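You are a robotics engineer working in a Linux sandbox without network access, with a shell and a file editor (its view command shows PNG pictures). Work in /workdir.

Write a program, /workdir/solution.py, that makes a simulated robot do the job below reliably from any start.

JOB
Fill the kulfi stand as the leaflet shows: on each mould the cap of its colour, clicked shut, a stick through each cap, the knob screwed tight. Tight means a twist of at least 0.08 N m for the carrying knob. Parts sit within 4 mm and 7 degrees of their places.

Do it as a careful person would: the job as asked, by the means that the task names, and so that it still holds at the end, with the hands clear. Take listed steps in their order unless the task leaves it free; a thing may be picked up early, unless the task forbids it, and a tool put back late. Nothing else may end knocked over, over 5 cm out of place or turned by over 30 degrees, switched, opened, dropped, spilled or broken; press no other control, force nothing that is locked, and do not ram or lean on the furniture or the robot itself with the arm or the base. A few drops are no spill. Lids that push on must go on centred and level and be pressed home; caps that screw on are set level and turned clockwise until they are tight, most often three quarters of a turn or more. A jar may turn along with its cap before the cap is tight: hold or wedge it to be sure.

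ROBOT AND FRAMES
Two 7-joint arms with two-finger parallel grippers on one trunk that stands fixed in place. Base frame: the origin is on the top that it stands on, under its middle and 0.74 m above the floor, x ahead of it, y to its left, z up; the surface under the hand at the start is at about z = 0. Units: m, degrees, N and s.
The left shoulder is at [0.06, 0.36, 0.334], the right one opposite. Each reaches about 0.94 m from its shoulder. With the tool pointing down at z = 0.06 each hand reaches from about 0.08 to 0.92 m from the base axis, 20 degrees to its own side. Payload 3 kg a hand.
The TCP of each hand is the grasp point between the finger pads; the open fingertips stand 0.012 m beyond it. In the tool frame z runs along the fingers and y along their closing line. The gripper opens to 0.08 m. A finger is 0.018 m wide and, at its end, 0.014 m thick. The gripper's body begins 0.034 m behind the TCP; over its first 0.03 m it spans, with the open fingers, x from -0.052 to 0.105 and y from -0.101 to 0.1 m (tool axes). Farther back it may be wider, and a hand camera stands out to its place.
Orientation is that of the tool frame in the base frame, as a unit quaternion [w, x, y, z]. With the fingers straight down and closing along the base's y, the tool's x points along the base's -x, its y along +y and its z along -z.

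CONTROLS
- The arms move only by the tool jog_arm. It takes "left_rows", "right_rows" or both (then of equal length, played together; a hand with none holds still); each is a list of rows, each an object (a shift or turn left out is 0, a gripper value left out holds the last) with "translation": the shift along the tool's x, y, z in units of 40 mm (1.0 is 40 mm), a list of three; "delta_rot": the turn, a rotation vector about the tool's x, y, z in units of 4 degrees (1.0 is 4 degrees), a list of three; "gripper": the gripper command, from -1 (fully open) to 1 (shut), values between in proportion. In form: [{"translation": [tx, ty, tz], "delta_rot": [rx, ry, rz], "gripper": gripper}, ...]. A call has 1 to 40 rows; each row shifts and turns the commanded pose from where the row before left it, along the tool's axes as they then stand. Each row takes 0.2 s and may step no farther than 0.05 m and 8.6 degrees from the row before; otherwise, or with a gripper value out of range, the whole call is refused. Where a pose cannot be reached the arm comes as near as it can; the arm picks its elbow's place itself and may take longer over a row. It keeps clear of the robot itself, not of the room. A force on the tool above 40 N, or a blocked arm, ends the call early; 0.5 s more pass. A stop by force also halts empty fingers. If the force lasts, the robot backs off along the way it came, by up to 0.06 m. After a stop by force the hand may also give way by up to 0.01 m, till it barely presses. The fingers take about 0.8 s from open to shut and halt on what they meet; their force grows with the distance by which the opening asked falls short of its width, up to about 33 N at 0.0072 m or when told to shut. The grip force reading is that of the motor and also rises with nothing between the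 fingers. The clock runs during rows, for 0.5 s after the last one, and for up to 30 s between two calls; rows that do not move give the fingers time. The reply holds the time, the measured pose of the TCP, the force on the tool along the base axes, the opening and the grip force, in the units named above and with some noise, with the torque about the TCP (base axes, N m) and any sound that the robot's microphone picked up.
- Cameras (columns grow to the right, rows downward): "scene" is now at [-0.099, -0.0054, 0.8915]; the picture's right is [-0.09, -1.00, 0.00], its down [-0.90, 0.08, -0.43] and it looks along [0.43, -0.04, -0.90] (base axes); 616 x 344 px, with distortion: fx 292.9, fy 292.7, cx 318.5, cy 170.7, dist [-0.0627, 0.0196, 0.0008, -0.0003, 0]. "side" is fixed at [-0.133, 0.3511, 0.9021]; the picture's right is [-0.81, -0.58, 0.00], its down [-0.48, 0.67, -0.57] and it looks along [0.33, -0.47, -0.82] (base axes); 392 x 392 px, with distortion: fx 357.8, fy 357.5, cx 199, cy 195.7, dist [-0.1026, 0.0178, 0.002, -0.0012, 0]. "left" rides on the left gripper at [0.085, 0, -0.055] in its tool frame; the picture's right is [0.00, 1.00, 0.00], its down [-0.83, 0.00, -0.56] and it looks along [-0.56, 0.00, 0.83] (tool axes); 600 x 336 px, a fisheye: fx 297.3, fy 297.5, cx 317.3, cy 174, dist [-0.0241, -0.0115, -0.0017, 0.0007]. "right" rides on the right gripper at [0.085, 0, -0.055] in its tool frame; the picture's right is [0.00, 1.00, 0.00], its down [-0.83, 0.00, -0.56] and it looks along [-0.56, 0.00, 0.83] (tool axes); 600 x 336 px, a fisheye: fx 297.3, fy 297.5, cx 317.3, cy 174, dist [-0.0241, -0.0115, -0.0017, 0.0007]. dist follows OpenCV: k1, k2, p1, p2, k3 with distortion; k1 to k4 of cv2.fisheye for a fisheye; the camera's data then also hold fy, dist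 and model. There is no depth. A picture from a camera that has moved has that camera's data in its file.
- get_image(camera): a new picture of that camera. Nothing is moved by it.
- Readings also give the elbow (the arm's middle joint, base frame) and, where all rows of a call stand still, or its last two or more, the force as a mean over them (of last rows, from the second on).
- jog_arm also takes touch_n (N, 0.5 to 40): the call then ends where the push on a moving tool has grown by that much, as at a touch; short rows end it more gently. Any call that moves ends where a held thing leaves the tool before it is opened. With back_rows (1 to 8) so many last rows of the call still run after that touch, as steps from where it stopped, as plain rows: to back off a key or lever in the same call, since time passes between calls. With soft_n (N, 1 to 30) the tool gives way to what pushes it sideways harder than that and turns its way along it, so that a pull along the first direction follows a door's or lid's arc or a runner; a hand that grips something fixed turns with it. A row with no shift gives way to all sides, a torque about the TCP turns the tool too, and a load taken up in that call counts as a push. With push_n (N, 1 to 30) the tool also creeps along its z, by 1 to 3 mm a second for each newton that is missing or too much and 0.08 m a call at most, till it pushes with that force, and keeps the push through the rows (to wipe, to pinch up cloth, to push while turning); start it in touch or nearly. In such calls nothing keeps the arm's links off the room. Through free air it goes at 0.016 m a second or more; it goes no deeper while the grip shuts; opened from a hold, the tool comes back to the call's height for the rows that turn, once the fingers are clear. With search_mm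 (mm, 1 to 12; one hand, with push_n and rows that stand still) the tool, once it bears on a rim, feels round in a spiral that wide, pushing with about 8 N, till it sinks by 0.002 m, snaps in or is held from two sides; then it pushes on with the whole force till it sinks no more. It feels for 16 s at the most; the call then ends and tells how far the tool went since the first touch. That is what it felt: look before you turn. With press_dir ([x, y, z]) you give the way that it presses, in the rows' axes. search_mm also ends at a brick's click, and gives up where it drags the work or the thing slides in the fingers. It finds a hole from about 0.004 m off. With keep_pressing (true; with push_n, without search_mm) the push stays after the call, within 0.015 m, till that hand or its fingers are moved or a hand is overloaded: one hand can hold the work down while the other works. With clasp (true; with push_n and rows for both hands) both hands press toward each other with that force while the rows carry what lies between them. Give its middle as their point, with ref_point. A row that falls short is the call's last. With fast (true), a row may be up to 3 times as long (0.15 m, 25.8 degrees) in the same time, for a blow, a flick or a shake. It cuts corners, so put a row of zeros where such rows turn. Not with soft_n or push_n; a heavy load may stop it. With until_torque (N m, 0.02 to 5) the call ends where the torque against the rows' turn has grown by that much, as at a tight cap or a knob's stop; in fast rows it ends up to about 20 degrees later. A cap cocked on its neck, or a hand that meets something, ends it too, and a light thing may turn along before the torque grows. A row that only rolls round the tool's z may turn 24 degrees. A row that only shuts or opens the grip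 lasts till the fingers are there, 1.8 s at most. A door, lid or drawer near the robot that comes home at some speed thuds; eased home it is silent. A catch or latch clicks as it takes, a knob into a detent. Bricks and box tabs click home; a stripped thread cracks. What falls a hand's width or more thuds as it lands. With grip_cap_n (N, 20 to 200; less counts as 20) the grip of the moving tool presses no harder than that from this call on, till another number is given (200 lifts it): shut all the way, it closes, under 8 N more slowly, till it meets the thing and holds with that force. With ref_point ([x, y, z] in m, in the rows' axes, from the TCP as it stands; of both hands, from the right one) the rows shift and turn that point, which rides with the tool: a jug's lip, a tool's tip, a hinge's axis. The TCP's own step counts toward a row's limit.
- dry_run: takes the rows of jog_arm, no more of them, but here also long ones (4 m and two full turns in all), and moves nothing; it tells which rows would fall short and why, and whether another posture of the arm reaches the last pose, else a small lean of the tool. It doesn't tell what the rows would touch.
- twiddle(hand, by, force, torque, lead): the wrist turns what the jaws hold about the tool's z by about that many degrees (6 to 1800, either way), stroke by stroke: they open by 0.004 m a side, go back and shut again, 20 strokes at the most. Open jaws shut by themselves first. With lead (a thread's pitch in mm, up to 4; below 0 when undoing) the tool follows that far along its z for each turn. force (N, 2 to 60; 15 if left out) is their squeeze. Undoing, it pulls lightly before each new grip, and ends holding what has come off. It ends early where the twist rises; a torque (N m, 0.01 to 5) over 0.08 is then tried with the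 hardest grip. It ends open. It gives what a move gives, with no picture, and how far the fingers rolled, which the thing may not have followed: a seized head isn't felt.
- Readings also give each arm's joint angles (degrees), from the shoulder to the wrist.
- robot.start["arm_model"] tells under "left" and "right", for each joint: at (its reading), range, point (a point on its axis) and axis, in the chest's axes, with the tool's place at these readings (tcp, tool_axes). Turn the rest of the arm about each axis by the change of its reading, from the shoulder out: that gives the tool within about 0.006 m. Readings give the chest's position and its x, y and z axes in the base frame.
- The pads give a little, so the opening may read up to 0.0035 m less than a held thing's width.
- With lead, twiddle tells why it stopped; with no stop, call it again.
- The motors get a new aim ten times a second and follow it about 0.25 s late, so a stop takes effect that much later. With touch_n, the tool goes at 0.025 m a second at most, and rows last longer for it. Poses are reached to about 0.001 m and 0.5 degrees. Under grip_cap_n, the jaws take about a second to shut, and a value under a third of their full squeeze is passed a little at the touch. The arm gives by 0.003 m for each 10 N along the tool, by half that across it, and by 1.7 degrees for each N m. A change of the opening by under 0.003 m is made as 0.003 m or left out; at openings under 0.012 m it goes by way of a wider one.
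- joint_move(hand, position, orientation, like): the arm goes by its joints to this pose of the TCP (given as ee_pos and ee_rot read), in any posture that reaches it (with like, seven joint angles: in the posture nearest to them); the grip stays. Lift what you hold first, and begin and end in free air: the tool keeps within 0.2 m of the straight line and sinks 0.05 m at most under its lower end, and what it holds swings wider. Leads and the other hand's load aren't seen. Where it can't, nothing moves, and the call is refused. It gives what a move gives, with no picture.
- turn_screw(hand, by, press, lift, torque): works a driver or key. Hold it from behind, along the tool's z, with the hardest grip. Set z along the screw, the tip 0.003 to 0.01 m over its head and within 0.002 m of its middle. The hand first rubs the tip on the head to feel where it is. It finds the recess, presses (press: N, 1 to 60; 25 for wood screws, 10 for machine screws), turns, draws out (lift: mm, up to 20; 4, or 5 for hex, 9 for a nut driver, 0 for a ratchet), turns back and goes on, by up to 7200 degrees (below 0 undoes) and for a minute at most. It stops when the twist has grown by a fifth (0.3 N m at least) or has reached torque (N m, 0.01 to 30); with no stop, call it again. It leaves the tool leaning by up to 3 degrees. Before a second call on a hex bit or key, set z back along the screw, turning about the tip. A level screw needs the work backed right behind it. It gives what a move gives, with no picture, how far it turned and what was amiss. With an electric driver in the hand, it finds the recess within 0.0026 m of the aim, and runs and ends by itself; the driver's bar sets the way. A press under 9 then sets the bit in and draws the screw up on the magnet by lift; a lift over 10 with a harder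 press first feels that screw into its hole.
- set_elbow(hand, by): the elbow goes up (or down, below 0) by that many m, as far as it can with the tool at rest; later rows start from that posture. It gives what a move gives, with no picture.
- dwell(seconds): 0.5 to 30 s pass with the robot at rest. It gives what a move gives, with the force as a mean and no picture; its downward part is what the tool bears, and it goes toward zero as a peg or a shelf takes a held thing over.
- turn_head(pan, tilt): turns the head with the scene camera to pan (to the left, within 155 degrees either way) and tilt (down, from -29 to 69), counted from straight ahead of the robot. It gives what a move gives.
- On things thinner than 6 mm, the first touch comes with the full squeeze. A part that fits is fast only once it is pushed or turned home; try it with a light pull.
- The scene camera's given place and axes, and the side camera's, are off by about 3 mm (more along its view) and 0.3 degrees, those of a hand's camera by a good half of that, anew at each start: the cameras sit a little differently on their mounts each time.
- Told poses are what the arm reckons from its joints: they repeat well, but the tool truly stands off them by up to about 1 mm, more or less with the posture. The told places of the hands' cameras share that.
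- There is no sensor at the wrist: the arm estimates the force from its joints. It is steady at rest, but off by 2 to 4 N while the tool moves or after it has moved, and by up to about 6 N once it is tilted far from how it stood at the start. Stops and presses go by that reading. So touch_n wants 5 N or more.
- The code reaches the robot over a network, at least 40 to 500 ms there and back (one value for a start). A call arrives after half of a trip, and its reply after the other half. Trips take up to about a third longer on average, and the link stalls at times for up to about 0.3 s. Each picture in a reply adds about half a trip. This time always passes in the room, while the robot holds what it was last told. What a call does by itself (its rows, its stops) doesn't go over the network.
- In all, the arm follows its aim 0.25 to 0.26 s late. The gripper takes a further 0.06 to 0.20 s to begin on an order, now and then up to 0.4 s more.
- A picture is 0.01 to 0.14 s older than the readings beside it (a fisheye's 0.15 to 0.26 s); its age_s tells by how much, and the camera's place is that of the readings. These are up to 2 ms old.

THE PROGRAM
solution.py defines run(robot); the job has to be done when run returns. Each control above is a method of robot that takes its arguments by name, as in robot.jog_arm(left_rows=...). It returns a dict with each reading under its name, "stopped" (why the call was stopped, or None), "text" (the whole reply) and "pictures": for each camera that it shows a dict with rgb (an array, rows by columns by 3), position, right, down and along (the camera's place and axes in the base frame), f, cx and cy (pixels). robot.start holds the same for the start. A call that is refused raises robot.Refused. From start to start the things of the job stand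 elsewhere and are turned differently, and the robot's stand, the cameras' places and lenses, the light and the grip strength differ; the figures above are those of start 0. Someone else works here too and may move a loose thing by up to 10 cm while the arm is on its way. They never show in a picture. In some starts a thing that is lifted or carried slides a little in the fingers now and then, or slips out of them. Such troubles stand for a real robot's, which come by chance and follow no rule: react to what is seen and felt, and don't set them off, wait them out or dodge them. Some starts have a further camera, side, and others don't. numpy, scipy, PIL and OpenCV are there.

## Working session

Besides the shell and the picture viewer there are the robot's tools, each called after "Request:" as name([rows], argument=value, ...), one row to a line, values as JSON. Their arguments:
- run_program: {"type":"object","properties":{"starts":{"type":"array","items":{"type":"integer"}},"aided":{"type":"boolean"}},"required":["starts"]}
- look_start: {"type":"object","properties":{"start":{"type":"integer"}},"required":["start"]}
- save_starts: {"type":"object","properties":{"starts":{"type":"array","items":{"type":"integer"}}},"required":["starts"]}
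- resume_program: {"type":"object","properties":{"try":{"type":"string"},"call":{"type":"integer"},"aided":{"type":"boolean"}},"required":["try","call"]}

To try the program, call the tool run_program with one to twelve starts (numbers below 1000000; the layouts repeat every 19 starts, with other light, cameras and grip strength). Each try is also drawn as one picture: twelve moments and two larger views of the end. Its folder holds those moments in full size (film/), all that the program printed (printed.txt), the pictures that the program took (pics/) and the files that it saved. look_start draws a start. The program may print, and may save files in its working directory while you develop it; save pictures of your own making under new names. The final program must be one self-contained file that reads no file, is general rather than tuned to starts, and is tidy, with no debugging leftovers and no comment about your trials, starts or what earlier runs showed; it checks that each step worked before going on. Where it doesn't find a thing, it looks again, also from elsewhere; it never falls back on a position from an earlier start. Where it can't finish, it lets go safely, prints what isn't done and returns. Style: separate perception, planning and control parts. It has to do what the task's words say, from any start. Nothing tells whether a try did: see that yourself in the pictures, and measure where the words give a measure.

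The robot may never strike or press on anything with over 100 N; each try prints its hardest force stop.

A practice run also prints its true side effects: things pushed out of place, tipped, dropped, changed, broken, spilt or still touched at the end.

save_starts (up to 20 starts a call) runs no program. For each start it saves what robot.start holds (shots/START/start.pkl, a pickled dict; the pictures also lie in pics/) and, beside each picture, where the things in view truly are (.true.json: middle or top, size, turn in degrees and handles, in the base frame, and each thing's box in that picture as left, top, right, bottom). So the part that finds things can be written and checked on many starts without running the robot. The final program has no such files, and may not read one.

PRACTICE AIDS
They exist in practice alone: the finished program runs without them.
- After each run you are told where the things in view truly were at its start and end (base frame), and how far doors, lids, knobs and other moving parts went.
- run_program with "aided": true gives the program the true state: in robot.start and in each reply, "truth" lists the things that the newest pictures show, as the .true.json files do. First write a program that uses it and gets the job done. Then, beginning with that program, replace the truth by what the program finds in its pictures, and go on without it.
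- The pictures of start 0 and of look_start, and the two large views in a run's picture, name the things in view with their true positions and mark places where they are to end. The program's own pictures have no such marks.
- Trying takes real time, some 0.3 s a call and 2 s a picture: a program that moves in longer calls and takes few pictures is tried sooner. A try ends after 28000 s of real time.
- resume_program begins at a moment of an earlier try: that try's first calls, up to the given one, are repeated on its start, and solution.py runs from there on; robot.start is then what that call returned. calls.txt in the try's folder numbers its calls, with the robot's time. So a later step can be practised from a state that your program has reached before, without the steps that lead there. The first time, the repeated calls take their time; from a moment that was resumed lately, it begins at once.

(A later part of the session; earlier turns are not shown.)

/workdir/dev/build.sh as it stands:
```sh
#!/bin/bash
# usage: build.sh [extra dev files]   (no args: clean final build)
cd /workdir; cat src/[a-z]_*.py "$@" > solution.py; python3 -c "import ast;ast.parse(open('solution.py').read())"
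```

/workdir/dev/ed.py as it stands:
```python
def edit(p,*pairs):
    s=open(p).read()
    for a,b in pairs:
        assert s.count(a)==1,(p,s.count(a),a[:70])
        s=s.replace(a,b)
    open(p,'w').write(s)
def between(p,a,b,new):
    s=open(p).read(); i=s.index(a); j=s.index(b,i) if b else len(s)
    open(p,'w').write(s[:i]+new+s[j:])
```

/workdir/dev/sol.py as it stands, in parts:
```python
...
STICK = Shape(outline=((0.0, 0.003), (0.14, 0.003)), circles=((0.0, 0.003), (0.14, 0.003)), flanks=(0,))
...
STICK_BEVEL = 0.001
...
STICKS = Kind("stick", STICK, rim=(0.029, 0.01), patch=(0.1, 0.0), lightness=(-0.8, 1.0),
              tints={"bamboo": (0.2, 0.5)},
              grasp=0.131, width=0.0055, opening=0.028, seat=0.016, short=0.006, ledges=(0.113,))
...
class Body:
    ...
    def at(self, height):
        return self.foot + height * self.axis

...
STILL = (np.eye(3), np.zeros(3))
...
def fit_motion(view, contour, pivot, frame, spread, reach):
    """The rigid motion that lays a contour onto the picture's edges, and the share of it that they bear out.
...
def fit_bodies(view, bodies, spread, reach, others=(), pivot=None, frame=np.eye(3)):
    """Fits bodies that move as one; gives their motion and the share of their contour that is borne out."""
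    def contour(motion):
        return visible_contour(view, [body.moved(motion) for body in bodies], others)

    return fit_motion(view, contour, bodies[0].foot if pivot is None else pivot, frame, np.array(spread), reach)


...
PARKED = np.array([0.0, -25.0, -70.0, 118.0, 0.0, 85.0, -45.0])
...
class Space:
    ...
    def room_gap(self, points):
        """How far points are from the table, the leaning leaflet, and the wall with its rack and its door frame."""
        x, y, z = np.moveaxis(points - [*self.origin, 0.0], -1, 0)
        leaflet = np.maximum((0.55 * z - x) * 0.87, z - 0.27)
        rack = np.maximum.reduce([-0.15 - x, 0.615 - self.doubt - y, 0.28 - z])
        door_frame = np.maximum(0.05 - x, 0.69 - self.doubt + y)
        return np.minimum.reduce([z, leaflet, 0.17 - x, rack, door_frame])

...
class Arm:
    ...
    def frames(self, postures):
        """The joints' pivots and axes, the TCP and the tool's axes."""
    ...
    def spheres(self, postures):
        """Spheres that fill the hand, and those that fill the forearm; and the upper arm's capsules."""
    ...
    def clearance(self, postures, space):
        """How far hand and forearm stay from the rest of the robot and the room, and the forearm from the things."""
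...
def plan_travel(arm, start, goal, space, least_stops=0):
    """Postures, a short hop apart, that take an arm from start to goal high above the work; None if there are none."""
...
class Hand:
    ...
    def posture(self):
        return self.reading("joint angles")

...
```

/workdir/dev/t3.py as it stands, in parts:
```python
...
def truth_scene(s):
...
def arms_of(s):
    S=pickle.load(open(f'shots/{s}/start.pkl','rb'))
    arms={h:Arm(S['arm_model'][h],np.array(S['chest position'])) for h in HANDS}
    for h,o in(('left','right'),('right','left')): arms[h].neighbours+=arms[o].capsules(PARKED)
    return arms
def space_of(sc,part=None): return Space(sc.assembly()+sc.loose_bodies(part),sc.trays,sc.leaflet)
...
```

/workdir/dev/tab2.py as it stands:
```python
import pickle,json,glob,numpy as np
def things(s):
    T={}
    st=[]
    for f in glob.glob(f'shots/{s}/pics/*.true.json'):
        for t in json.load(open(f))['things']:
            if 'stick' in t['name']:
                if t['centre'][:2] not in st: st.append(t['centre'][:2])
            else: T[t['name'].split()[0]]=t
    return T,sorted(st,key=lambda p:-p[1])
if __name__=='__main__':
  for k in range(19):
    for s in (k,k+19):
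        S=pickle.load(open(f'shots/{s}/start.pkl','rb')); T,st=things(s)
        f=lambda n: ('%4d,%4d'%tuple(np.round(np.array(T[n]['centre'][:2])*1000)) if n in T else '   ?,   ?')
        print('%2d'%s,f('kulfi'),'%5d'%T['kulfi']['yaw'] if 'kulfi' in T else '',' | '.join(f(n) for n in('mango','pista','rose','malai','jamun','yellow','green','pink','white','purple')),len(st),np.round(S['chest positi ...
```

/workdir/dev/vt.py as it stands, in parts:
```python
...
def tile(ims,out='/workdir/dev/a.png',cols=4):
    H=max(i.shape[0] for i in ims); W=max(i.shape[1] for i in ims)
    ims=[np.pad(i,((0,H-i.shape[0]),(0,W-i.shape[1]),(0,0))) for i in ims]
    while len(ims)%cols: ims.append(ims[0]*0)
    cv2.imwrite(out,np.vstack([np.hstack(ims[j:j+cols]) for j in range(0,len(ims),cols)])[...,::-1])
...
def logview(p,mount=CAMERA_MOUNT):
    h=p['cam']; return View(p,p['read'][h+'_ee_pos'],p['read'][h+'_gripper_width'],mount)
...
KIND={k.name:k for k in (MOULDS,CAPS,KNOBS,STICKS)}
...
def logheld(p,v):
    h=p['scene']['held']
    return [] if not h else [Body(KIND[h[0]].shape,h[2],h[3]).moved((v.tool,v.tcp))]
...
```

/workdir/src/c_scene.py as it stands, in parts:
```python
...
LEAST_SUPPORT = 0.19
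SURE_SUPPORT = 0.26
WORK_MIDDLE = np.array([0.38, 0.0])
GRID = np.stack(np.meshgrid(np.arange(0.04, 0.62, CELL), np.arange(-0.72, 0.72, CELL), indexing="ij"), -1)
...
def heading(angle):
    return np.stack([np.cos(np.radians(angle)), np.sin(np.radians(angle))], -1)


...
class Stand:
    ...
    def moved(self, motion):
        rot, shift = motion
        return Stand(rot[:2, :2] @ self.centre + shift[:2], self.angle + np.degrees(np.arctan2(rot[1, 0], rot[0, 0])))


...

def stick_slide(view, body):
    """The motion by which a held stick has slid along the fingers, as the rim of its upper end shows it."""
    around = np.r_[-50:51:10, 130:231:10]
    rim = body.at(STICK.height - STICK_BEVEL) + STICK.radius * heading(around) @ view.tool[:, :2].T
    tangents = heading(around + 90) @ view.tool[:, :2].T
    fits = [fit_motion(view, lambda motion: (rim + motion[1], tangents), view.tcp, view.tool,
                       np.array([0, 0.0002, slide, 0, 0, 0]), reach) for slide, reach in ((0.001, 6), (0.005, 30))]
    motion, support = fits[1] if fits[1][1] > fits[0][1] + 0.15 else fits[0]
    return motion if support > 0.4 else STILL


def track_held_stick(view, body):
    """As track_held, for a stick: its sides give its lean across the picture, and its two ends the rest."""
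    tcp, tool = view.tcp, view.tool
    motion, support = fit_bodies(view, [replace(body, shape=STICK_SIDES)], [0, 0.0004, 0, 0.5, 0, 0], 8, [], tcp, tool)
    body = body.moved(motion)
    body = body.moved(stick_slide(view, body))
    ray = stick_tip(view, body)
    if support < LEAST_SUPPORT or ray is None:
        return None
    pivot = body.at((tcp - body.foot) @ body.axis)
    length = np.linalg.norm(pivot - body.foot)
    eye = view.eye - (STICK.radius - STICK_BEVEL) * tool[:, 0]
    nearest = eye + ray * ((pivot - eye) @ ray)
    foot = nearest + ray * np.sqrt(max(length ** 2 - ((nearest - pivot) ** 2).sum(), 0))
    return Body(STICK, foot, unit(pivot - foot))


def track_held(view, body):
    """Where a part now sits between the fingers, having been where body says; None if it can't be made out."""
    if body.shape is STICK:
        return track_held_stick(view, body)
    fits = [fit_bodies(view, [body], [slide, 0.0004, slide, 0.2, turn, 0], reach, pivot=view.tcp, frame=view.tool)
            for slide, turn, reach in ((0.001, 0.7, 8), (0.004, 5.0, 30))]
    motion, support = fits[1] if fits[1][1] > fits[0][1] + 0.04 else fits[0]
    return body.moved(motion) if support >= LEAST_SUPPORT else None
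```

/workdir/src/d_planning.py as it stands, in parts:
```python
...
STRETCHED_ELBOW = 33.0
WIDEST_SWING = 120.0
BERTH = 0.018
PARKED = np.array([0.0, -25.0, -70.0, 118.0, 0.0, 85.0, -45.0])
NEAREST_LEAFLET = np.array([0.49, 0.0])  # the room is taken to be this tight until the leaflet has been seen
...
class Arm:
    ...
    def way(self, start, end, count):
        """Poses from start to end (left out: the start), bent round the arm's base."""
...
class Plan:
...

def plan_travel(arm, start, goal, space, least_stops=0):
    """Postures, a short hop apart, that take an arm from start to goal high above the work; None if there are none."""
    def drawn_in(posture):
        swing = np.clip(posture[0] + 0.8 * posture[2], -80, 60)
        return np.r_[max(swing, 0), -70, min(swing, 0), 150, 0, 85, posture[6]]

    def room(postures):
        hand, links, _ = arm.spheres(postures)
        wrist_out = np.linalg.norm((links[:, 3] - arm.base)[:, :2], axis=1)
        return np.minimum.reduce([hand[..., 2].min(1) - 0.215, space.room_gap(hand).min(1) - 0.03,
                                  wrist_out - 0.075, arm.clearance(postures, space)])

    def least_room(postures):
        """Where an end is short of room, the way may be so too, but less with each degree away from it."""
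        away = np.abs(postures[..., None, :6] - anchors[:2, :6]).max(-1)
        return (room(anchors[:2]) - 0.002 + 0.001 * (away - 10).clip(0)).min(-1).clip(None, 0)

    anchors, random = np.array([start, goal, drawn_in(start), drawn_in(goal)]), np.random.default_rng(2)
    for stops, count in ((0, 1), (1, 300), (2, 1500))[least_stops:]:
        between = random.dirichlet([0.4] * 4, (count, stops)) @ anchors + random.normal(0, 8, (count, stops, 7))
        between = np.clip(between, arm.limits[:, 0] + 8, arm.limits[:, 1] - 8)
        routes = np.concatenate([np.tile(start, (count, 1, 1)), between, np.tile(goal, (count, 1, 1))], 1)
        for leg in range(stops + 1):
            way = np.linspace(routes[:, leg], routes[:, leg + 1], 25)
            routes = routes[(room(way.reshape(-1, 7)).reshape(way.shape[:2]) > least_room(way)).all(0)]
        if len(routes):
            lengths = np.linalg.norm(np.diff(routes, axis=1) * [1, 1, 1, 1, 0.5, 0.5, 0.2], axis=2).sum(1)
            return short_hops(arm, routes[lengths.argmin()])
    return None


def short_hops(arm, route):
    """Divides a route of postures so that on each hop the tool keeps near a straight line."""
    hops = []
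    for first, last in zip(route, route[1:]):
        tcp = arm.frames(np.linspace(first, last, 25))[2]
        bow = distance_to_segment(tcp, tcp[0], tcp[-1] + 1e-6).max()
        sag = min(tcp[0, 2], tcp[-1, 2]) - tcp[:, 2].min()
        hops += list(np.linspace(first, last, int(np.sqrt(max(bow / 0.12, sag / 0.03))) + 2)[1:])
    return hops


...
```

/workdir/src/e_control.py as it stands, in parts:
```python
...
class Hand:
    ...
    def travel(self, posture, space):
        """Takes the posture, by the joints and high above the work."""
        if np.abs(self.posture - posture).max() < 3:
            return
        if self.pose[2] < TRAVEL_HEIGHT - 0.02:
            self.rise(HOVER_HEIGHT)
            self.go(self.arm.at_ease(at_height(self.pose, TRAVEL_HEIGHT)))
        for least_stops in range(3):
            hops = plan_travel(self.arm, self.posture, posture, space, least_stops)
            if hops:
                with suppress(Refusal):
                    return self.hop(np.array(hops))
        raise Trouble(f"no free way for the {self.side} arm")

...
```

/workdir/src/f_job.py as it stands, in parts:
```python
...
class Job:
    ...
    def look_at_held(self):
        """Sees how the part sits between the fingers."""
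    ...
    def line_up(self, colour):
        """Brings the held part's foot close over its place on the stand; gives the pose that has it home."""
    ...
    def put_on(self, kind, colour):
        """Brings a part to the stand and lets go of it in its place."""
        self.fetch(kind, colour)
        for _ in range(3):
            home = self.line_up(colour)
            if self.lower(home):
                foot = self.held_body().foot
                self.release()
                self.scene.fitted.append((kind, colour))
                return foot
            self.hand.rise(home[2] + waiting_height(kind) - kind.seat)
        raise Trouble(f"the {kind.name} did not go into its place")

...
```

View /workdir/dev/a.png

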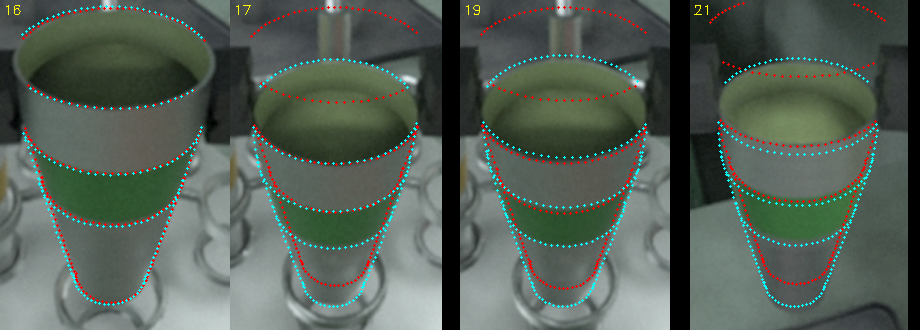

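```bash
cd /workdir && export OMP_NUM_THREADS=1 OPENBLAS_NUM_THREADS=1 && python3 - <<'EOF'
import sys; sys.path.insert(0,'dev')
from ed import *
between('src/c_scene.py','def stick_slide(','def track_held_stick','''def stick_slide(view, body):
    """The motion by which a held stick has slid along the fingers, as the rim of its upper end shows it."""
    around = np.r_[-50:51:10, 130:231:10]
    rim = body.at(STICK.height - STICK_BEVEL) + STICK.radius * heading(around) @ view.tool[:, :2].T
    tangents = heading(around + 90) @ view.tool[:, :2].T
    fits = []
    for drop, slide, reach in SLIDES:
        lower = -drop * body.axis
        (rot, shift), support = fit_motion(view, lambda motion: (rim + lower + motion[1], tangents), view.tcp,
                                           view.tool, np.array([0, 0.0002, slide, 0, 0, 0]), reach)
        fits.append((support - 0.15 * bool(fits), support, (rot, shift + lower)))
    _, support, motion = max(fits, key=lambda fit: fit[0])
    return motion if support > 0.4 else STILL


''')
between('src/c_scene.py','    fits = [fit_bodies(view, [body], [slide',None,'''    fits = []
    for drop, slide, reach in SLIDES:
        lower = replace(body, foot=body.at(-drop))
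        motion, support = fit_bodies(view, [lower], [slide, 0.0004, slide, 0.2, 1200 * slide, 0], reach,
                                     pivot=view.tcp, frame=view.tool)
        fits.append((support - 0.04 * bool(fits), support, lower.moved(motion)))
    _, support, body = max(fits, key=lambda fit: fit[0])
    return body if support >= LEAST_SUPPORT else None
''')
edit('src/c_scene.py',('WORK_MIDDLE =','''# Where a held part is looked for: how far down the fingers (m), give or take so much (m), and how many pixels wide.
SLIDES = ((0.0, 0.001, 8), (0.0, 0.004, 30), (0.009, 0.003, 20), (0.017, 0.003, 20))
WORK_MIDDLE ='''))
EOF
cat > dev/t45.py <<'EOF'
from vt import *
import collections
R=collections.defaultdict(list)
for d in sorted(glob.glob('runs/028_*')+glob.glob('runs/026_start[23][1679]')):
    L=pickle.load(open(d+'/log.pkl','rb'))
    for i,p in enumerate(L):
        if 'look_at_held' not in p['tag']: continue
        v=logview(p,p['mount']); b=logheld(p,v)[0]; k=p['scene']['held'][0]; n=track_held(v,b)
        if n is None: print(d,i,k,'NONE'); continue
        dz=((n.at(KIND[k].grasp)-b.at(KIND[k].grasp))@v.tool)*1000
        R[k].append(dz)
        if np.linalg.norm(dz)>3.6: print(d,i,k,dz.round(1))
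for k in R: print(k,len(R[k]),np.median(np.abs(R[k]),0))
EOF
python3 dev/t45.py
cat > dev/t46.py <<'EOF'
from t3 import *
sc=truth_scene(0); sp=space_of(sc); arm=arms_of(0)['left']
for st in ([40,-2,10,124,1,58,-102],[-46,10,99,123,-12,59,-92],[-6,-11,67,126,-9,72,-79]):
  for ls in range(3):
    hops=plan_travel(arm,np.array(st,float),PARKED,sp,ls)
    if not hops: print(ls,None); continue
    H=np.array([st]+list(hops)); p,a,t,tool=arm.frames(H)
    print(ls,[ (h.round().astype(int).tolist(),x.round(2).tolist(),round(float(np.linalg.norm((w-arm.base)[:2])),3)) for h,x,w in zip(H[1:],t[1:],p[1:,5])])
EOF
python3 dev/t46.py
```

```text
runs/026_start27 15 mould [-3.1  0.3  2.2]
runs/026_start36 76 knob [ 2.4 -0.1 -3. ]
runs/028_start19 17 mould [-1.3  0.2 18.1]
runs/028_start19 18 mould [-1.4  0.2 18.2]
runs/028_start19 19 mould [-1.7  0.1 17.9]
runs/028_start19 20 mould [-4.6 -0.1 21.8]
runs/028_start19 21 mould [-4.3 -0.  23.4]
mould 71 [0.8059 0.0771 0.6296]
cap 67 [0.7459 0.0487 0.7129]
knob 12 [0.1895 0.0468 0.1448]
stick 63 [0.0008 0.0978 0.0939]
0 [([15, -81, -21, 141, 3, 86, -64], [0.26, 0.4, 0.59], 0.137), ([5, -55, -67, 146, -11, 81, -47], [0.26, 0.61, 0.3], 0.34), ([0, -25, -70, 118, 0, 85, -45], [0.21, 0.79, 0.39], 0.436)]
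1 [([15, -81, -21, 141, 3, 86, -64], [0.26, 0.4, 0.59], 0.137), ([5, -55, -67, 146, -11, 81, -47], [0.26, 0.61, 0.3], 0.34), ([0, -25, -70, 118, 0, 85, -45], [0.21, 0.79, 0.39], 0.436)]
2 [([39, -52, -20, 141, 0, 81, -93], [0.36, 0.26, 0.48], 0.219), ([10, -79, -38, 145, 4, 109, -69], [0.2, 0.45, 0.48], 0.23), ([0, -25, -70, 118, 0, 85, -45], [0.21, 0.79, 0.39], 0.436)]
0 [([-25, -23, 52, 136, -6, 77, -86], [0.42, 0.22, 0.31], 0.375), ([-4, -56, 5, 149, -1, 96, -81], [0.29, 0.36, 0.42], 0.175), ([5, -60, -58, 144, 26, 102, -48], [0.26, 0.5, 0.46], 0.323), ([0, -25, -70, 118, 0, 85, -45], [0.21, 0.79, 0.39], 0.436)]
1 [([-25, -23, 52, 136, -6, 77, -86], [0.42, 0.22, 0.31], 0.375), ([-4, -56, 5, 149, -1, 96, -81], [0.29, 0.36, 0.42], 0.175), ([5, -60, -58, 144, 26, 102, -48], [0.26, 0.5, 0.46], 0.323), ([0, -25, -70, 118, 0, 85, -45], [0.21, 0.79, 0.39], 0.436)]
2 [([-32, -4, 67, 125, -8, 73, -78], [0.46, 0.12, 0.29], 0.438), ([-17, -18, 34, 128, -4, 87, -65], [0.44, 0.26, 0.37], 0.385), ([13, -70, -15, 121, -10, 82, -82], [0.27, 0.47, 0.73], 0.124), ([0, -25, -70, 118, 0, 85, -45], [0.21, 0.79, 0.39], 0.436)]
0 [([0, -46, 18, 131, -8, 85, -70], [0.38, 0.27, 0.53], 0.233), ([6, -81, -31, 137, -8, 99, -60], [0.21, 0.52, 0.54], 0.213), ([0, -25, -70, 118, 0, 85, -45], [0.21, 0.79, 0.39], 0.436)]
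1 [([0, -46, 18, 131, -8, 85, -70], [0.38, 0.27, 0.53], 0.233), ([6, -81, -31, 137, -8, 99, -60], [0.21, 0.52, 0.54], 0.213), ([0, -25, -70, 118, 0, 85, -45], [0.21, 0.79, 0.39], 0.436)]
2 [([16, -61, -15, 161, -11, 92, -66], [0.26, 0.37, 0.35], 0.169), ([2, -56, -32, 146, 0, 89, -37], [0.3, 0.48, 0.42], 0.239), ([0, -25, -70, 118, 0, 85, -45], [0.21, 0.79, 0.39], 0.436)]
```

```bash
cd /workdir && export OMP_NUM_THREADS=1 OPENBLAS_NUM_THREADS=1 && head -c 600 runs/028_start19/calls.txt; echo; grep -c "" runs/028_start19/calls.txt; grep -m3 "joint_move" runs/028_start19/calls.txt | cut -c1-300; cat > dev/t47.py <<'EOF'
import re,glob,numpy as np
R=[]
for f in glob.glob('runs/02[5-9]_*/trace.txt'):
    for l in open(f):
        m=re.match(r'\d+ t[\d.]+ (\w) joi .*q\[([-\d,]+)\] ([\d.]+)',l)
        if m: R.append([*map(int,m[2].split(',')),float(m[3])])
R=np.array(R); print(len(R))
for lo in range(-90,60,10):
    s=R[(R[:,1]>=lo)&(R[:,1]<lo+10)]
    if len(s): print(lo,len(s),'dev med %.1f p90 %.1f max %.1f'%(np.median(s[:,7]),np.percentile(s[:,7],90),s[:,7].max()))
print(R[np.argsort(-R[:,7])[:14]].round().astype(int))
EOF
python3 dev/t47.py; grep -c REFUSED runs/02[5-9]_*/trace.txt
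```

```text
1 1.1 s jog_arm
2 2.9 s jog_arm
3 4.2 s dwell
4 4.5 s get_image
5 5.9 s jog_arm
6 7.1 s jog_arm
7 8.4 s dwell
8 8.7 s get_image
9 11.8 s joint_move
10 13.5 s joint_move
11 14.8 s dwell
12 15.1 s get_image
13 17.2 s joint_move
14 18.5 s dwell
15 18.8 s get_image
16 21.6 s joint_move
17 22.9 s dwell
18 23.2 s get_image
19 27.4 s joint_move
20 29.9 s joint_move
21 32.0 s joint_move
22 34.9 s joint_move
23 36.2 s dwell
24 36.5 s get_image
25 38.2 s joint_move
26 39.5 s dwell
27 39.8 s get_image
28 42.0 s joint_move
29 43.2 s dwell
30 43.5 s get_image
31 52.5 s joint_move
32 53.7 s jog_arm
33 55.1 
657
9 11.8 s joint_move
10 13.5 s joint_move
13 17.2 s joint_move
883
-90 1 dev med 0.6 p90 0.6 max 0.6
-80 1 dev med 1.1 p90 1.1 max 1.1
-70 51 dev med 1.2 p90 7.5 max 28.8
-60 57 dev med 2.0 p90 35.3 max 44.6
-50 38 dev med 0.3 p90 0.9 max 2.9
-40 65 dev med 1.0 p90 1.7 max 4.2
-30 259 dev med 0.8 p90 1.5 max 4.9
-20 106 dev med 0.8 p90 2.1 max 4.0
-10 65 dev med 3.0 p90 6.7 max 16.3
0 50 dev med 3.9 p90 7.8 max 17.4
10 42 dev med 1.9 p90 3.7 max 5.0
20 93 dev med 1.1 p90 3.0 max 4.6
30 29 dev med 0.8 p90 1.6 max 2.7
40 20 dev med 1.2 p90 2.4 max 3.8
50 4 dev med 3.0 p90 3.6 max 3.6
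[[-28 -53 -18 130  28  99 -99  45]
 [-17 -53 -19 130  27  98  -6  43]
 [-41 -53 -32 137  39  89 -84  36]
 [-41 -52 -32 137  39  89 -84  35]
 [-41 -52 -32 137  39  89 -84  35]
 [-41 -52 -32 137  39  89 -84  35]
 [-41 -52 -32 137  39  89 -84  35]
 [-41 -53 -32 138  39  89 -84  35]
 [-41 -53 -32 137  39  89 -84  35]
 [-41 -52 -32 137  39  90 -84  35]
 [-41 -52 -32 137  39  89 -84  35]
 [-41 -53 -32 137  39  89 -84  35]
 [-41 -53 -32 137  39  89 -84  35]
 [-41 -52 -32 137  39  89 -84  35]]
runs/025_start37/trace.txt:0
runs/026_start19/trace.txt:3
runs/026_start21/trace.txt:0
runs/026_start23/trace.txt:0
runs/026_start26/trace.txt:0
runs/026_start27/trace.txt:0
runs/026_start29/trace.txt:0
runs/026_start30/trace.txt:0
runs/026_start32/trace.txt:0
runs/026_start33/trace.txt:0
runs/026_start34/trace.txt:0
runs/026_start35/trace.txt:0
runs/026_start36/trace.txt:0
runs/028_start19/trace.txt:3
```

```bash
cd /workdir && export OMP_NUM_THREADS=1 OPENBLAS_NUM_THREADS=1 && python3 - <<'EOF'
import sys; sys.path.insert(0,'dev')
from ed import *
edit('src/d_planning.py',
('def plan_travel(arm, start, goal, space, least_stops=0):\n    """Postures, a short hop apart, that take an arm from start to goal high above the work; None if there are none."""',
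 'def plan_travel(arm, start, goal, space, variant=0):\n    """Postures, a short hop apart, that take an arm from start to goal high above the work; None if there are none.\n\n    Each variant gives another way.\n    """'),
('max(swing, 0), -70, min','max(swing, 0), FARTHEST_BACK, min'),
('np.random.default_rng(2)','np.random.default_rng(variant)'),
('(2, 1500))[least_stops:]','(2, 1500))[min(variant, 2):]'),
('        between = np.clip(between, arm.limits[:, 0] + 8, arm.limits[:, 1] - 8)\n','        between = np.clip(between, arm.limits[:, 0] + 8, arm.limits[:, 1] - 8)\n        between[..., 1] = between[..., 1].clip(FARTHEST_BACK)\n'),
('WIDEST_SWING = 120.0\n','WIDEST_SWING = 120.0\nFARTHEST_BACK = -64.0  # of the shoulder, on a way from one posture to another\n'))
edit('src/e_control.py',('''        for least_stops in range(3):
            hops = plan_travel(self.arm, self.posture, posture, space, least_stops)''','''        for variant in range(8):
            hops = plan_travel(self.arm, self.posture, posture, space, variant)'''))
edit('src/f_job.py',('''            home = self.line_up(colour)
            if self.lower(home):
''','''            home = self.line_up(colour)
            if self.lower(home) or kind is not STICKS and self.look_at_held()[1].foot[2] <= kind.seat + kind.short:
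'''))
EOF
cat > dev/t48.py <<'EOF'
from t3 import *
import re
R=[]
for f in sorted(glob.glob('runs/026_*/trace.txt')):
    s=int(f.split('start')[1].split('/')[0])%19; prev=None
    for l in open(f):
        m=re.match(r'\d+ t[\d.]+ (\w) (joi|jog) .*q\[([-\d,]+)\]',l)
        if not m: continue
        if m[2]=='joi' and prev and prev[2]=='jog' and prev[1]==m[1]: R.append((s,m[1],np.array(prev[3].split(','),float)))
        prev=m
for fb in (-70,-64,-55):
    sol.FARTHEST_BACK=fb; n=[]; t=time.time()
    for s,h,q in R[::3]:
        sc=truth_scene(s); sp=space_of(sc); arm=arms_of(s)['left' if h=='l' else 'right']
        hp=plan_travel(arm,q,PARKED,sp); n.append(len(hp) if hp else 0)
    print(fb,np.bincount(n),time.time()-t)
EOF
python3 dev/t48.py
```

```text
-70 [ 1  4 50 15  4] 17.079759120941162
-64 [ 3  4 49 15  3] 20.830068111419678
-55 [ 4  4 46 17  3] 24.925922632217407
```

```bash
cd /workdir && export OMP_NUM_THREADS=1 OPENBLAS_NUM_THREADS=1 && python3 - <<'EOF'
import sys; sys.path.insert(0,'dev')
from ed import *
between('dev/t48.py','for fb in',None,'''
for s,h,q in R:
    sc=truth_scene(s); sp=space_of(sc); arm=arms_of(s)['left' if h=='l' else 'right']
    if not plan_travel(arm,q,PARKED,sp): print(s,h,q,arm.frames(q[None])[2].round(2),[int(plan_travel(arm,q,PARKED,sp,v) is not None) for v in range(1,8)])
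''')
EOF
python3 dev/t48.py
```

```text
2 l [-91.  55. 126. 160. -65.  49.  46.] [[0.38 0.12 0.3 ]] [0, 0, 0, 0, 0, 0, 0]
7 l [ -60.   51.  120.  143.  -44.   74. -196.] [[0.31 0.04 0.31]] [0, 0, 0, 0, 1, 0, 0]
8 l [ -17.   55.   94.  110.  -55.   82. -189.] [[ 0.38 -0.12  0.3 ]] [0, 1, 1, 1, 0, 0, 1]
10 l [ -56.   56.  117.  142.  -49.   78. -197.] [[0.32 0.04 0.31]] [0, 0, 0, 0, 0, 0, 0]
11 l [-80.  34. 124. 140. -32.  64. -30.] [[0.4  0.09 0.31]] [1, 1, 0, 1, 1, 1, 1]
16 l [-95.  51. 135. 154. -36.  71.   8.] [[0.34 0.16 0.31]] [0, 0, 0, 0, 1, 0, 0]
17 l [ -32.   56.  107.  128.  -54.   81. -198.] [[ 0.31 -0.06  0.31]] [0, 0, 0, 0, 0, 0, 0]
```

```bash
cd /workdir && export OMP_NUM_THREADS=1 OPENBLAS_NUM_THREADS=1 && python3 - <<'EOF'
import sys; sys.path.insert(0,'dev')
from ed import *
edit('src/d_planning.py',
('''    def drawn_in(posture):
        swing = np.clip(posture[0] + 0.8 * posture[2], -80, 60)
        return np.r_[max(swing, 0), FARTHEST_BACK, min(swing, 0), 150, 0, 85, posture[6]]
''','''    def plain(posture):
        """Two untwisted postures that face the same way: one upright, one drawn in."""
        swing = np.clip(posture[0] + 0.8 * posture[2], -80, 60)
        return [np.r_[max(swing, 0), shoulder, min(swing, 0), elbow, 0, 85, posture[6]]
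                for shoulder, elbow in ((-15, 120), (FARTHEST_BACK, 150))]
'''),
('np.array([start, goal, drawn_in(start), drawn_in(goal)])','np.array([start, goal, *plain(start), *plain(goal)])'),
('random.dirichlet([0.4] * 4,','random.dirichlet([0.3, 0.3, 0.15, 0.4, 0.15, 0.4],'),
('((0, 1), (1, 300), (2, 1500))','((0, 1), (1, 400), (2, 2500))'))
EOF
time python3 dev/t48.py
```

```text
2 l [-91.  55. 126. 160. -65.  49.  46.] [[0.38 0.12 0.3 ]] [0, 0, 0, 0, 0, 0, 0]
8 l [ -17.   55.   94.  110.  -55.   82. -189.] [[ 0.38 -0.12  0.3 ]] [0, 0, 1, 1, 1, 0, 0]
10 l [ -56.   56.  117.  142.  -49.   78. -197.] [[0.32 0.04 0.31]] [0, 0, 0, 0, 0, 0, 0]
11 l [-80.  34. 124. 140. -32.  64. -30.] [[0.4  0.09 0.31]] [1, 1, 1, 1, 1, 1, 1]
17 l [ -32.   56.  107.  128.  -54.   81. -198.] [[ 0.31 -0.06  0.31]] [0, 0, 0, 0, 0, 0, 0]
real	1m59.367s
user	1m53.738s
sys	0m5.561s
```

```bash
cd /workdir && export OMP_NUM_THREADS=1 OPENBLAS_NUM_THREADS=1 && cat > dev/t49.py <<'EOF'
from t3 import *
for s,q in ((10,[-56,56,117,142,-49,78,-197]),(17,[-32,56,107,128,-54,81,-198]),(2,[-91,55,126,160,-65,49,46])):
    sc=truth_scene(s); sp=space_of(sc); arm=arms_of(s)['left']; q=np.array(q,float)
    sw=np.clip(q[0]+0.8*q[2],-80,60)
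    way=np.vstack([np.linspace(q,[sw,-15,0,120,0,85,q[6]],9),np.linspace([sw,-15,0,120,0,85,q[6]],[sw,-64,0,150,0,85,q[6]],3)[1:],np.linspace([sw,-64,0,150,0,85,q[6]],PARKED,6)[1:]])
    hand,links,_=arm.spheres(way)
    print(s,sc.leaflet); print(np.c_[way.round(),hand[:,-1]*100,(hand[...,2].min(1)-0.215)*100,(sp.room_gap(hand).min(1)-0.03)*100,(np.linalg.norm((links[:,3]-arm.base)[:,:2],axis=1)-0.075)*100,arm.clearance(way,sp)*100].round().astype(int))
EOF
python3 dev/t49.py
```

```text
10 [0.498 0.088]
[[ -56   56  117  142  -49   78 -197   32    4   31    9   22   27    8]
 [ -44   47  102  139  -43   79 -197   30    5   23    2   19   31   14]
 [ -33   38   88  136  -37   80 -197   30    6   18   -4   15   34   13]
 [ -21   29   73  134  -31   81 -197   31    9   15   -8   11   35   14]
 [  -9   20   58  131  -24   82 -197   34   10   16   -8   11   37   13]
 [   3   12   44  128  -18   82 -197   37   11   19   -4   11   38   13]
 [  14    3   29  126  -12   83 -197   39   10   26    3   12   37   14]
 [  26   -6   15  123   -6   84 -197   41    9   33   12   14   35   15]
 [  38  -15    0  120    0   85 -197   41    9   42   21   15   32   16]
 [  38  -40    0  135    0   85 -197   33   15   47   25   24   18   19]
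 [  38  -64    0  150    0   85 -197   26   21   46   25   32    5   14]
 [  30  -56  -14  144    0   85 -167   33   28   48   26   22   11   16]
 [  23  -48  -28  137    0   85 -136   38   39   47   26   15   18    7]
 [  15  -41  -42  131    0   85 -106   39   53   45   23   -2   25   -1]
 [   8  -33  -56  124    0   85  -75   33   68   41   20   -6   31   -4]
 [   0  -25  -70  118    0   85  -45   21   79   39   17    9   36   11]]
17 [ 0.552  -0.0085]
[[ -32   56  107  128  -54   81 -198   31   -6   31   10   28   34    8]
 [ -21   47   94  127  -47   82 -198   28   -5   24    2   21   37   12]
 [ -11   38   80  126  -40   82 -198   27   -3   19   -3   16   39   10]
 [   0   29   67  125  -34   82 -198   28   -1   17   -6   13   39   10]
 [  11   20   54  124  -27   83 -198   30    1   18   -5   13   40   12]
 [  22   12   40  123  -20   84 -198   32    1   22   -1   17   40   13]
 [  32    3   27  122  -14   84 -198   33    1   28    5   24   38   15]
 [  43   -6   13  121   -7   84 -198   33    0   35   13   28   36   16]
 [  54  -15    0  120    0   85 -198   32    1   42   21   28   32   17]
 [  54  -40    0  135    0   85 -198   26    9   47   25   35   18   13]
 [  54  -64    0  150    0   85 -198   21   16   47   25   33    5   12]
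 [  43  -56  -14  144    0   85 -167   31   22   48   26   22   11   14]
 [  32  -48  -28  137    0   85 -137   38   34   47   26   10   18    2]
 [  21  -41  -42  131    0   85 -106   41   50   45   23   -4   25   -6]
 [  11  -33  -56  124    0   85  -76   35   66   41   20   -2   31   -1]
 [   0  -25  -70  118    0   85  -45   21   79   39   17   14   36   16]]
2 [ 0.554 -0.106]
[[-91  55 126 160 -65  49  46  38  12  30   9  23  19   8]
 [-78  46 110 155 -57  54  46  38  13  22   0  19  23   8]
 [-66  38  94 150 -49  58  46  38  16  15  -6  12  27   5]
 [-53  29  79 145 -41  62  46  39  20  12 -10   9  30   8]
 [-41  20  63 140 -32  67  46  41  25  12  -9   9  32  10]
 [-28  11  47 135 -24  72  46  44  28  16  -6  10  35  11]
 [-15   2  32 130 -16  76  46  48  29  23   1   9  36  11]
 [ -3  -6  16 125  -8  80  46  49  29  32  11   9  35   9]
 [ 10 -15   0 120   0  85  46  49  28  42  21   9  32   5]
 [ 10 -40   0 135   0  85  46  39  30  47  25   7  18   3]
 [ 10 -64   0 150   0  85  46  31  32  46  25  10   5   8]
 [  8 -56 -14 144   0  85  28  34  39  48  26   1  11   2]
 [  6 -48 -28 137   0  85  10  36  48  47  26  -1  18   0]
 [  4 -41 -42 131   0  85  -9  35  59  45  23   0  25   2]
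 [  2 -33 -56 124   0  85 -27  30  70  41  19   5  31   7]
 [  0 -25 -70 118   0  85 -45  21  79  39  17  14  36  17]]
```

```bash
cd /workdir && export OMP_NUM_THREADS=1 OPENBLAS_NUM_THREADS=1 && python3 - <<'EOF'
import sys; sys.path.insert(0,'dev')
from ed import *
between('src/d_planning.py','    def least_room(postures):','def short_hops','''    def free(firsts, lasts):
        """Which straight ways have room; next to an end that is short of room they may be so too."""
        way = np.linspace(firsts, lasts, 25)
        away = np.abs(way[..., None, :6] - ends[:, :6]).max(-1)
        least = (room(ends) - 0.002 + 0.001 * (away - 10).clip(0)).min(-1).clip(None, 0)
        return (room(way.reshape(-1, 7)).reshape(least.shape) > least).all(0)

    def length(firsts, lasts):
        return np.linalg.norm((lasts - firsts) * [1, 1, 1, 1, 0.5, 0.5, 0.2], axis=-1)

    ends, random = np.array([start, goal]), np.random.default_rng(variant)
    if not variant and free(ends[:1], ends[1:])[0]:
        return short_hops(arm, ends)
    stops = random.dirichlet([0.3, 0.3, 0.15, 0.4, 0.15, 0.4], 900) @ np.array([*ends, *plain(start), *plain(goal)])
    stops = np.clip(stops + random.normal(0, 1, (900, 7)) * random.uniform(5, 22, (900, 1)),
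                    arm.limits[:, 0] + 8, arm.limits[:, 1] - 8)
    stops[:, 1] = stops[:, 1].clip(FARTHEST_BACK)
    stops = stops[room(stops) > 0]
    firsts, lasts = (stops[free(end, stops)] for end in ends)
    firsts, lasts = np.repeat(firsts, len(lasts), 0), np.tile(lasts, (len(firsts), 1))
    cost = length(start, firsts) + length(firsts, lasts) + length(lasts, goal) + 40 * (firsts != lasts).any(1)
    for batch in np.array_split(np.argsort(cost)[:4000], 10):
        for i in batch[free(firsts[batch], lasts[batch])][:1]:
            return short_hops(arm, [start, firsts[i], *[lasts[i]] * int((firsts[i] != lasts[i]).any()), goal])
    return None


''')
EOF
time python3 dev/t48.py; python3 dev/t46.py
```

```text
0 l [ -16.   30.   88.  116.  -32.   66. -198.] [[ 0.31 -0.14  0.31]] [1, 1, 1, 1, 1, 1, 0]
0 l [  56.    8.    0.  112.    0.   60. -168.] [[ 0.39 -0.13  0.31]] [0, 0, 0, 1, 0, 0, 0]
0 l [  55.    3.    8.  119.    0.   58. -188.] [[ 0.31 -0.14  0.31]] [0, 0, 0, 1, 0, 0, 0]
2 l [  32.   13.   27.  106.   -7.   62. -189.] [[ 0.39 -0.15  0.31]] [0, 0, 0, 1, 0, 0, 0]
2 l [   0.   12.   54.  113.  -12.   60. -121.] [[ 0.43 -0.09  0.31]] [1, 1, 1, 1, 1, 1, 1]
2 l [ 36.  45.  49.  80. -33.  44.  -3.] [[ 0.3  -0.4   0.31]] [0, 1, 1, 0, 0, 1, 1]
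2 l [ 31.  51.  59.  78. -44.  49.   1.] [[ 0.3  -0.4   0.31]] [0, 1, 1, 1, 0, 1, 1]
8 l [ -17.   55.   94.  110.  -55.   82. -189.] [[ 0.38 -0.12  0.3 ]] [1, 1, 1, 0, 1, 0, 1]
8 l [  49.   12.    1.  107.    0.   61. -171.] [[ 0.45 -0.11  0.3 ]] [1, 1, 0, 1, 0, 0, 1]
14 l [ -10.   40.   87.  110.  -43.   73. -184.] [[ 0.33 -0.16  0.31]] [1, 1, 0, 1, 1, 0, 1]
14 l [  36.    8.   20.  112.   -3.   61. -146.] [[ 0.39 -0.12  0.31]] [0, 1, 1, 1, 0, 1, 0]
15 l [ -18.   51.   93.  110.  -52.   80. -197.] [[ 0.39 -0.12  0.31]] [1, 1, 0, 1, 1, 0, 1]
15 l [  46.   22.   19.   93.   -8.   66. -178.] [[ 0.37 -0.23  0.31]] [1, 1, 0, 1, 0, 0, 0]
15 l [  18.   13.   33.  108.   -8.   62. -161.] [[ 0.46 -0.09  0.31]] [1, 1, 1, 1, 0, 1, 1]
0 None
1 [([10, -64, -23, 163, -1, 86, -60], [0.27, 0.37, 0.34], 0.172), ([0, -25, -70, 118, 0, 85, -45], [0.21, 0.79, 0.39], 0.436)]
2 None
0 [([16, -53, -16, 116, 23, 123, -39], [0.22, 0.32, 0.65], 0.159), ([8, -39, -43, 117, 12, 104, -42], [0.34, 0.56, 0.54], 0.34), ([0, -25, -70, 118, 0, 85, -45], [0.21, 0.79, 0.39], 0.436)]
1 [([-24, -27, 47, 137, -9, 79, -84], [0.42, 0.27, 0.34], 0.358), ([-2, -64, -6, 152, -7, 99, -75], [0.25, 0.41, 0.43], 0.137), ([0, -25, -70, 118, 0, 85, -45], [0.21, 0.79, 0.39], 0.436)]
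2 [([-22, -27, 42, 135, -2, 84, -84], [0.42, 0.25, 0.36], 0.358), ([2, -64, -14, 146, 7, 108, -77], [0.23, 0.37, 0.46], 0.148), ([0, -25, -70, 118, 0, 85, -45], [0.21, 0.79, 0.39], 0.436)]
0 [([-6, -53, 0, 116, 1, 98, -33], [0.31, 0.38, 0.68], 0.096), ([0, -25, -70, 118, 0, 85, -45], [0.21, 0.79, 0.39], 0.436)]
1 [([-2, -38, 25, 126, -7, 88, -72], [0.4, 0.23, 0.51], 0.29), ([1, -64, -17, 126, -4, 104, -66], [0.24, 0.47, 0.6], 0.138), ([0, -25, -70, 118, 0, 85, -45], [0.21, 0.79, 0.39], 0.436)]
2 [([-9, -38, 30, 133, -3, 92, -70], [0.37, 0.25, 0.44], 0.303), ([-12, -64, -7, 139, 2, 112, -62], [0.22, 0.41, 0.51], 0.112), ([0, -25, -70, 118, 0, 85, -45], [0.21, 0.79, 0.39], 0.436)]
real	3m50.122s
user	3m45.037s
sys	0m4.861s
```

```bash
cd /workdir && export OMP_NUM_THREADS=1 OPENBLAS_NUM_THREADS=1 && python3 - <<'EOF'
import sys; sys.path.insert(0,'dev')
from ed import *
between('src/d_planning.py','    firsts, lasts = (stops[free(end, stops)]','def short_hops','''    firsts, lasts = (np.flatnonzero(free(end, stops)) for end in ends)
    if not len(firsts) or not len(lasts):
        return None
    pairs = np.vstack([np.tile(np.intersect1d(firsts, lasts), (2, 1)).T,
                       np.c_[random.choice(firsts, 4000), random.choice(lasts, 4000)]])
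    first, last = stops[pairs.T]
    cost = length(start, first) + length(first, last) + length(last, goal) + 40 * (pairs[:, 0] != pairs[:, 1])
    for batch in np.array_split(np.argsort(cost), 10):
        found = pairs[batch[free(first[batch], last[batch])]]
        if len(found):
            return short_hops(arm, [start, *stops[list(dict.fromkeys(found[0]))], goal])
    return None


''')
EOF
time python3 dev/t48.py; python3 dev/t46.py
```

```text
0 [([28, -53, -19, 116, 23, 123, -46], [0.22, 0.3, 0.65], 0.172), ([-9, -31, -63, 136, 12, 98, -41], [0.22, 0.63, 0.35], 0.38), ([0, -25, -70, 118, 0, 85, -45], [0.21, 0.79, 0.39], 0.436)]
1 [([10, -64, -23, 163, -1, 86, -60], [0.27, 0.37, 0.34], 0.172), ([0, -25, -70, 118, 0, 85, -45], [0.21, 0.79, 0.39], 0.436)]
2 [([16, -54, -8, 125, 0, 110, -91], [0.28, 0.34, 0.58], 0.136), ([-6, -49, -24, 113, -21, 104, -84], [0.24, 0.62, 0.62], 0.212), ([0, -25, -70, 118, 0, 85, -45], [0.21, 0.79, 0.39], 0.436)]
0 [([16, -53, -16, 116, 23, 123, -39], [0.22, 0.32, 0.65], 0.159), ([8, -39, -43, 117, 12, 104, -42], [0.34, 0.56, 0.54], 0.34), ([0, -25, -70, 118, 0, 85, -45], [0.21, 0.79, 0.39], 0.436)]
1 [([-24, -27, 47, 137, -9, 79, -84], [0.42, 0.27, 0.34], 0.358), ([-2, -64, -6, 152, -7, 99, -75], [0.25, 0.41, 0.43], 0.137), ([0, -25, -70, 118, 0, 85, -45], [0.21, 0.79, 0.39], 0.436)]
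2 [([-22, -27, 42, 135, -2, 84, -84], [0.42, 0.25, 0.36], 0.358), ([2, -64, -14, 146, 7, 108, -77], [0.23, 0.37, 0.46], 0.148), ([0, -25, -70, 118, 0, 85, -45], [0.21, 0.79, 0.39], 0.436)]
0 [([-6, -53, 0, 116, 1, 98, -33], [0.31, 0.38, 0.68], 0.096), ([0, -25, -70, 118, 0, 85, -45], [0.21, 0.79, 0.39], 0.436)]
1 [([-2, -38, 25, 126, -7, 88, -72], [0.4, 0.23, 0.51], 0.29), ([1, -64, -17, 126, -4, 104, -66], [0.24, 0.47, 0.6], 0.138), ([0, -25, -70, 118, 0, 85, -45], [0.21, 0.79, 0.39], 0.436)]
2 [([-9, -38, 30, 133, -3, 92, -70], [0.37, 0.25, 0.44], 0.303), ([-12, -64, -7, 139, 2, 112, -62], [0.22, 0.41, 0.51], 0.112), ([0, -25, -70, 118, 0, 85, -45], [0.21, 0.79, 0.39], 0.436)]
real	1m37.712s
user	1m34.756s
sys	0m2.902s
```

```bash
cd /workdir && dev/build.sh dev/harness.py
```

```text
(no output)
```

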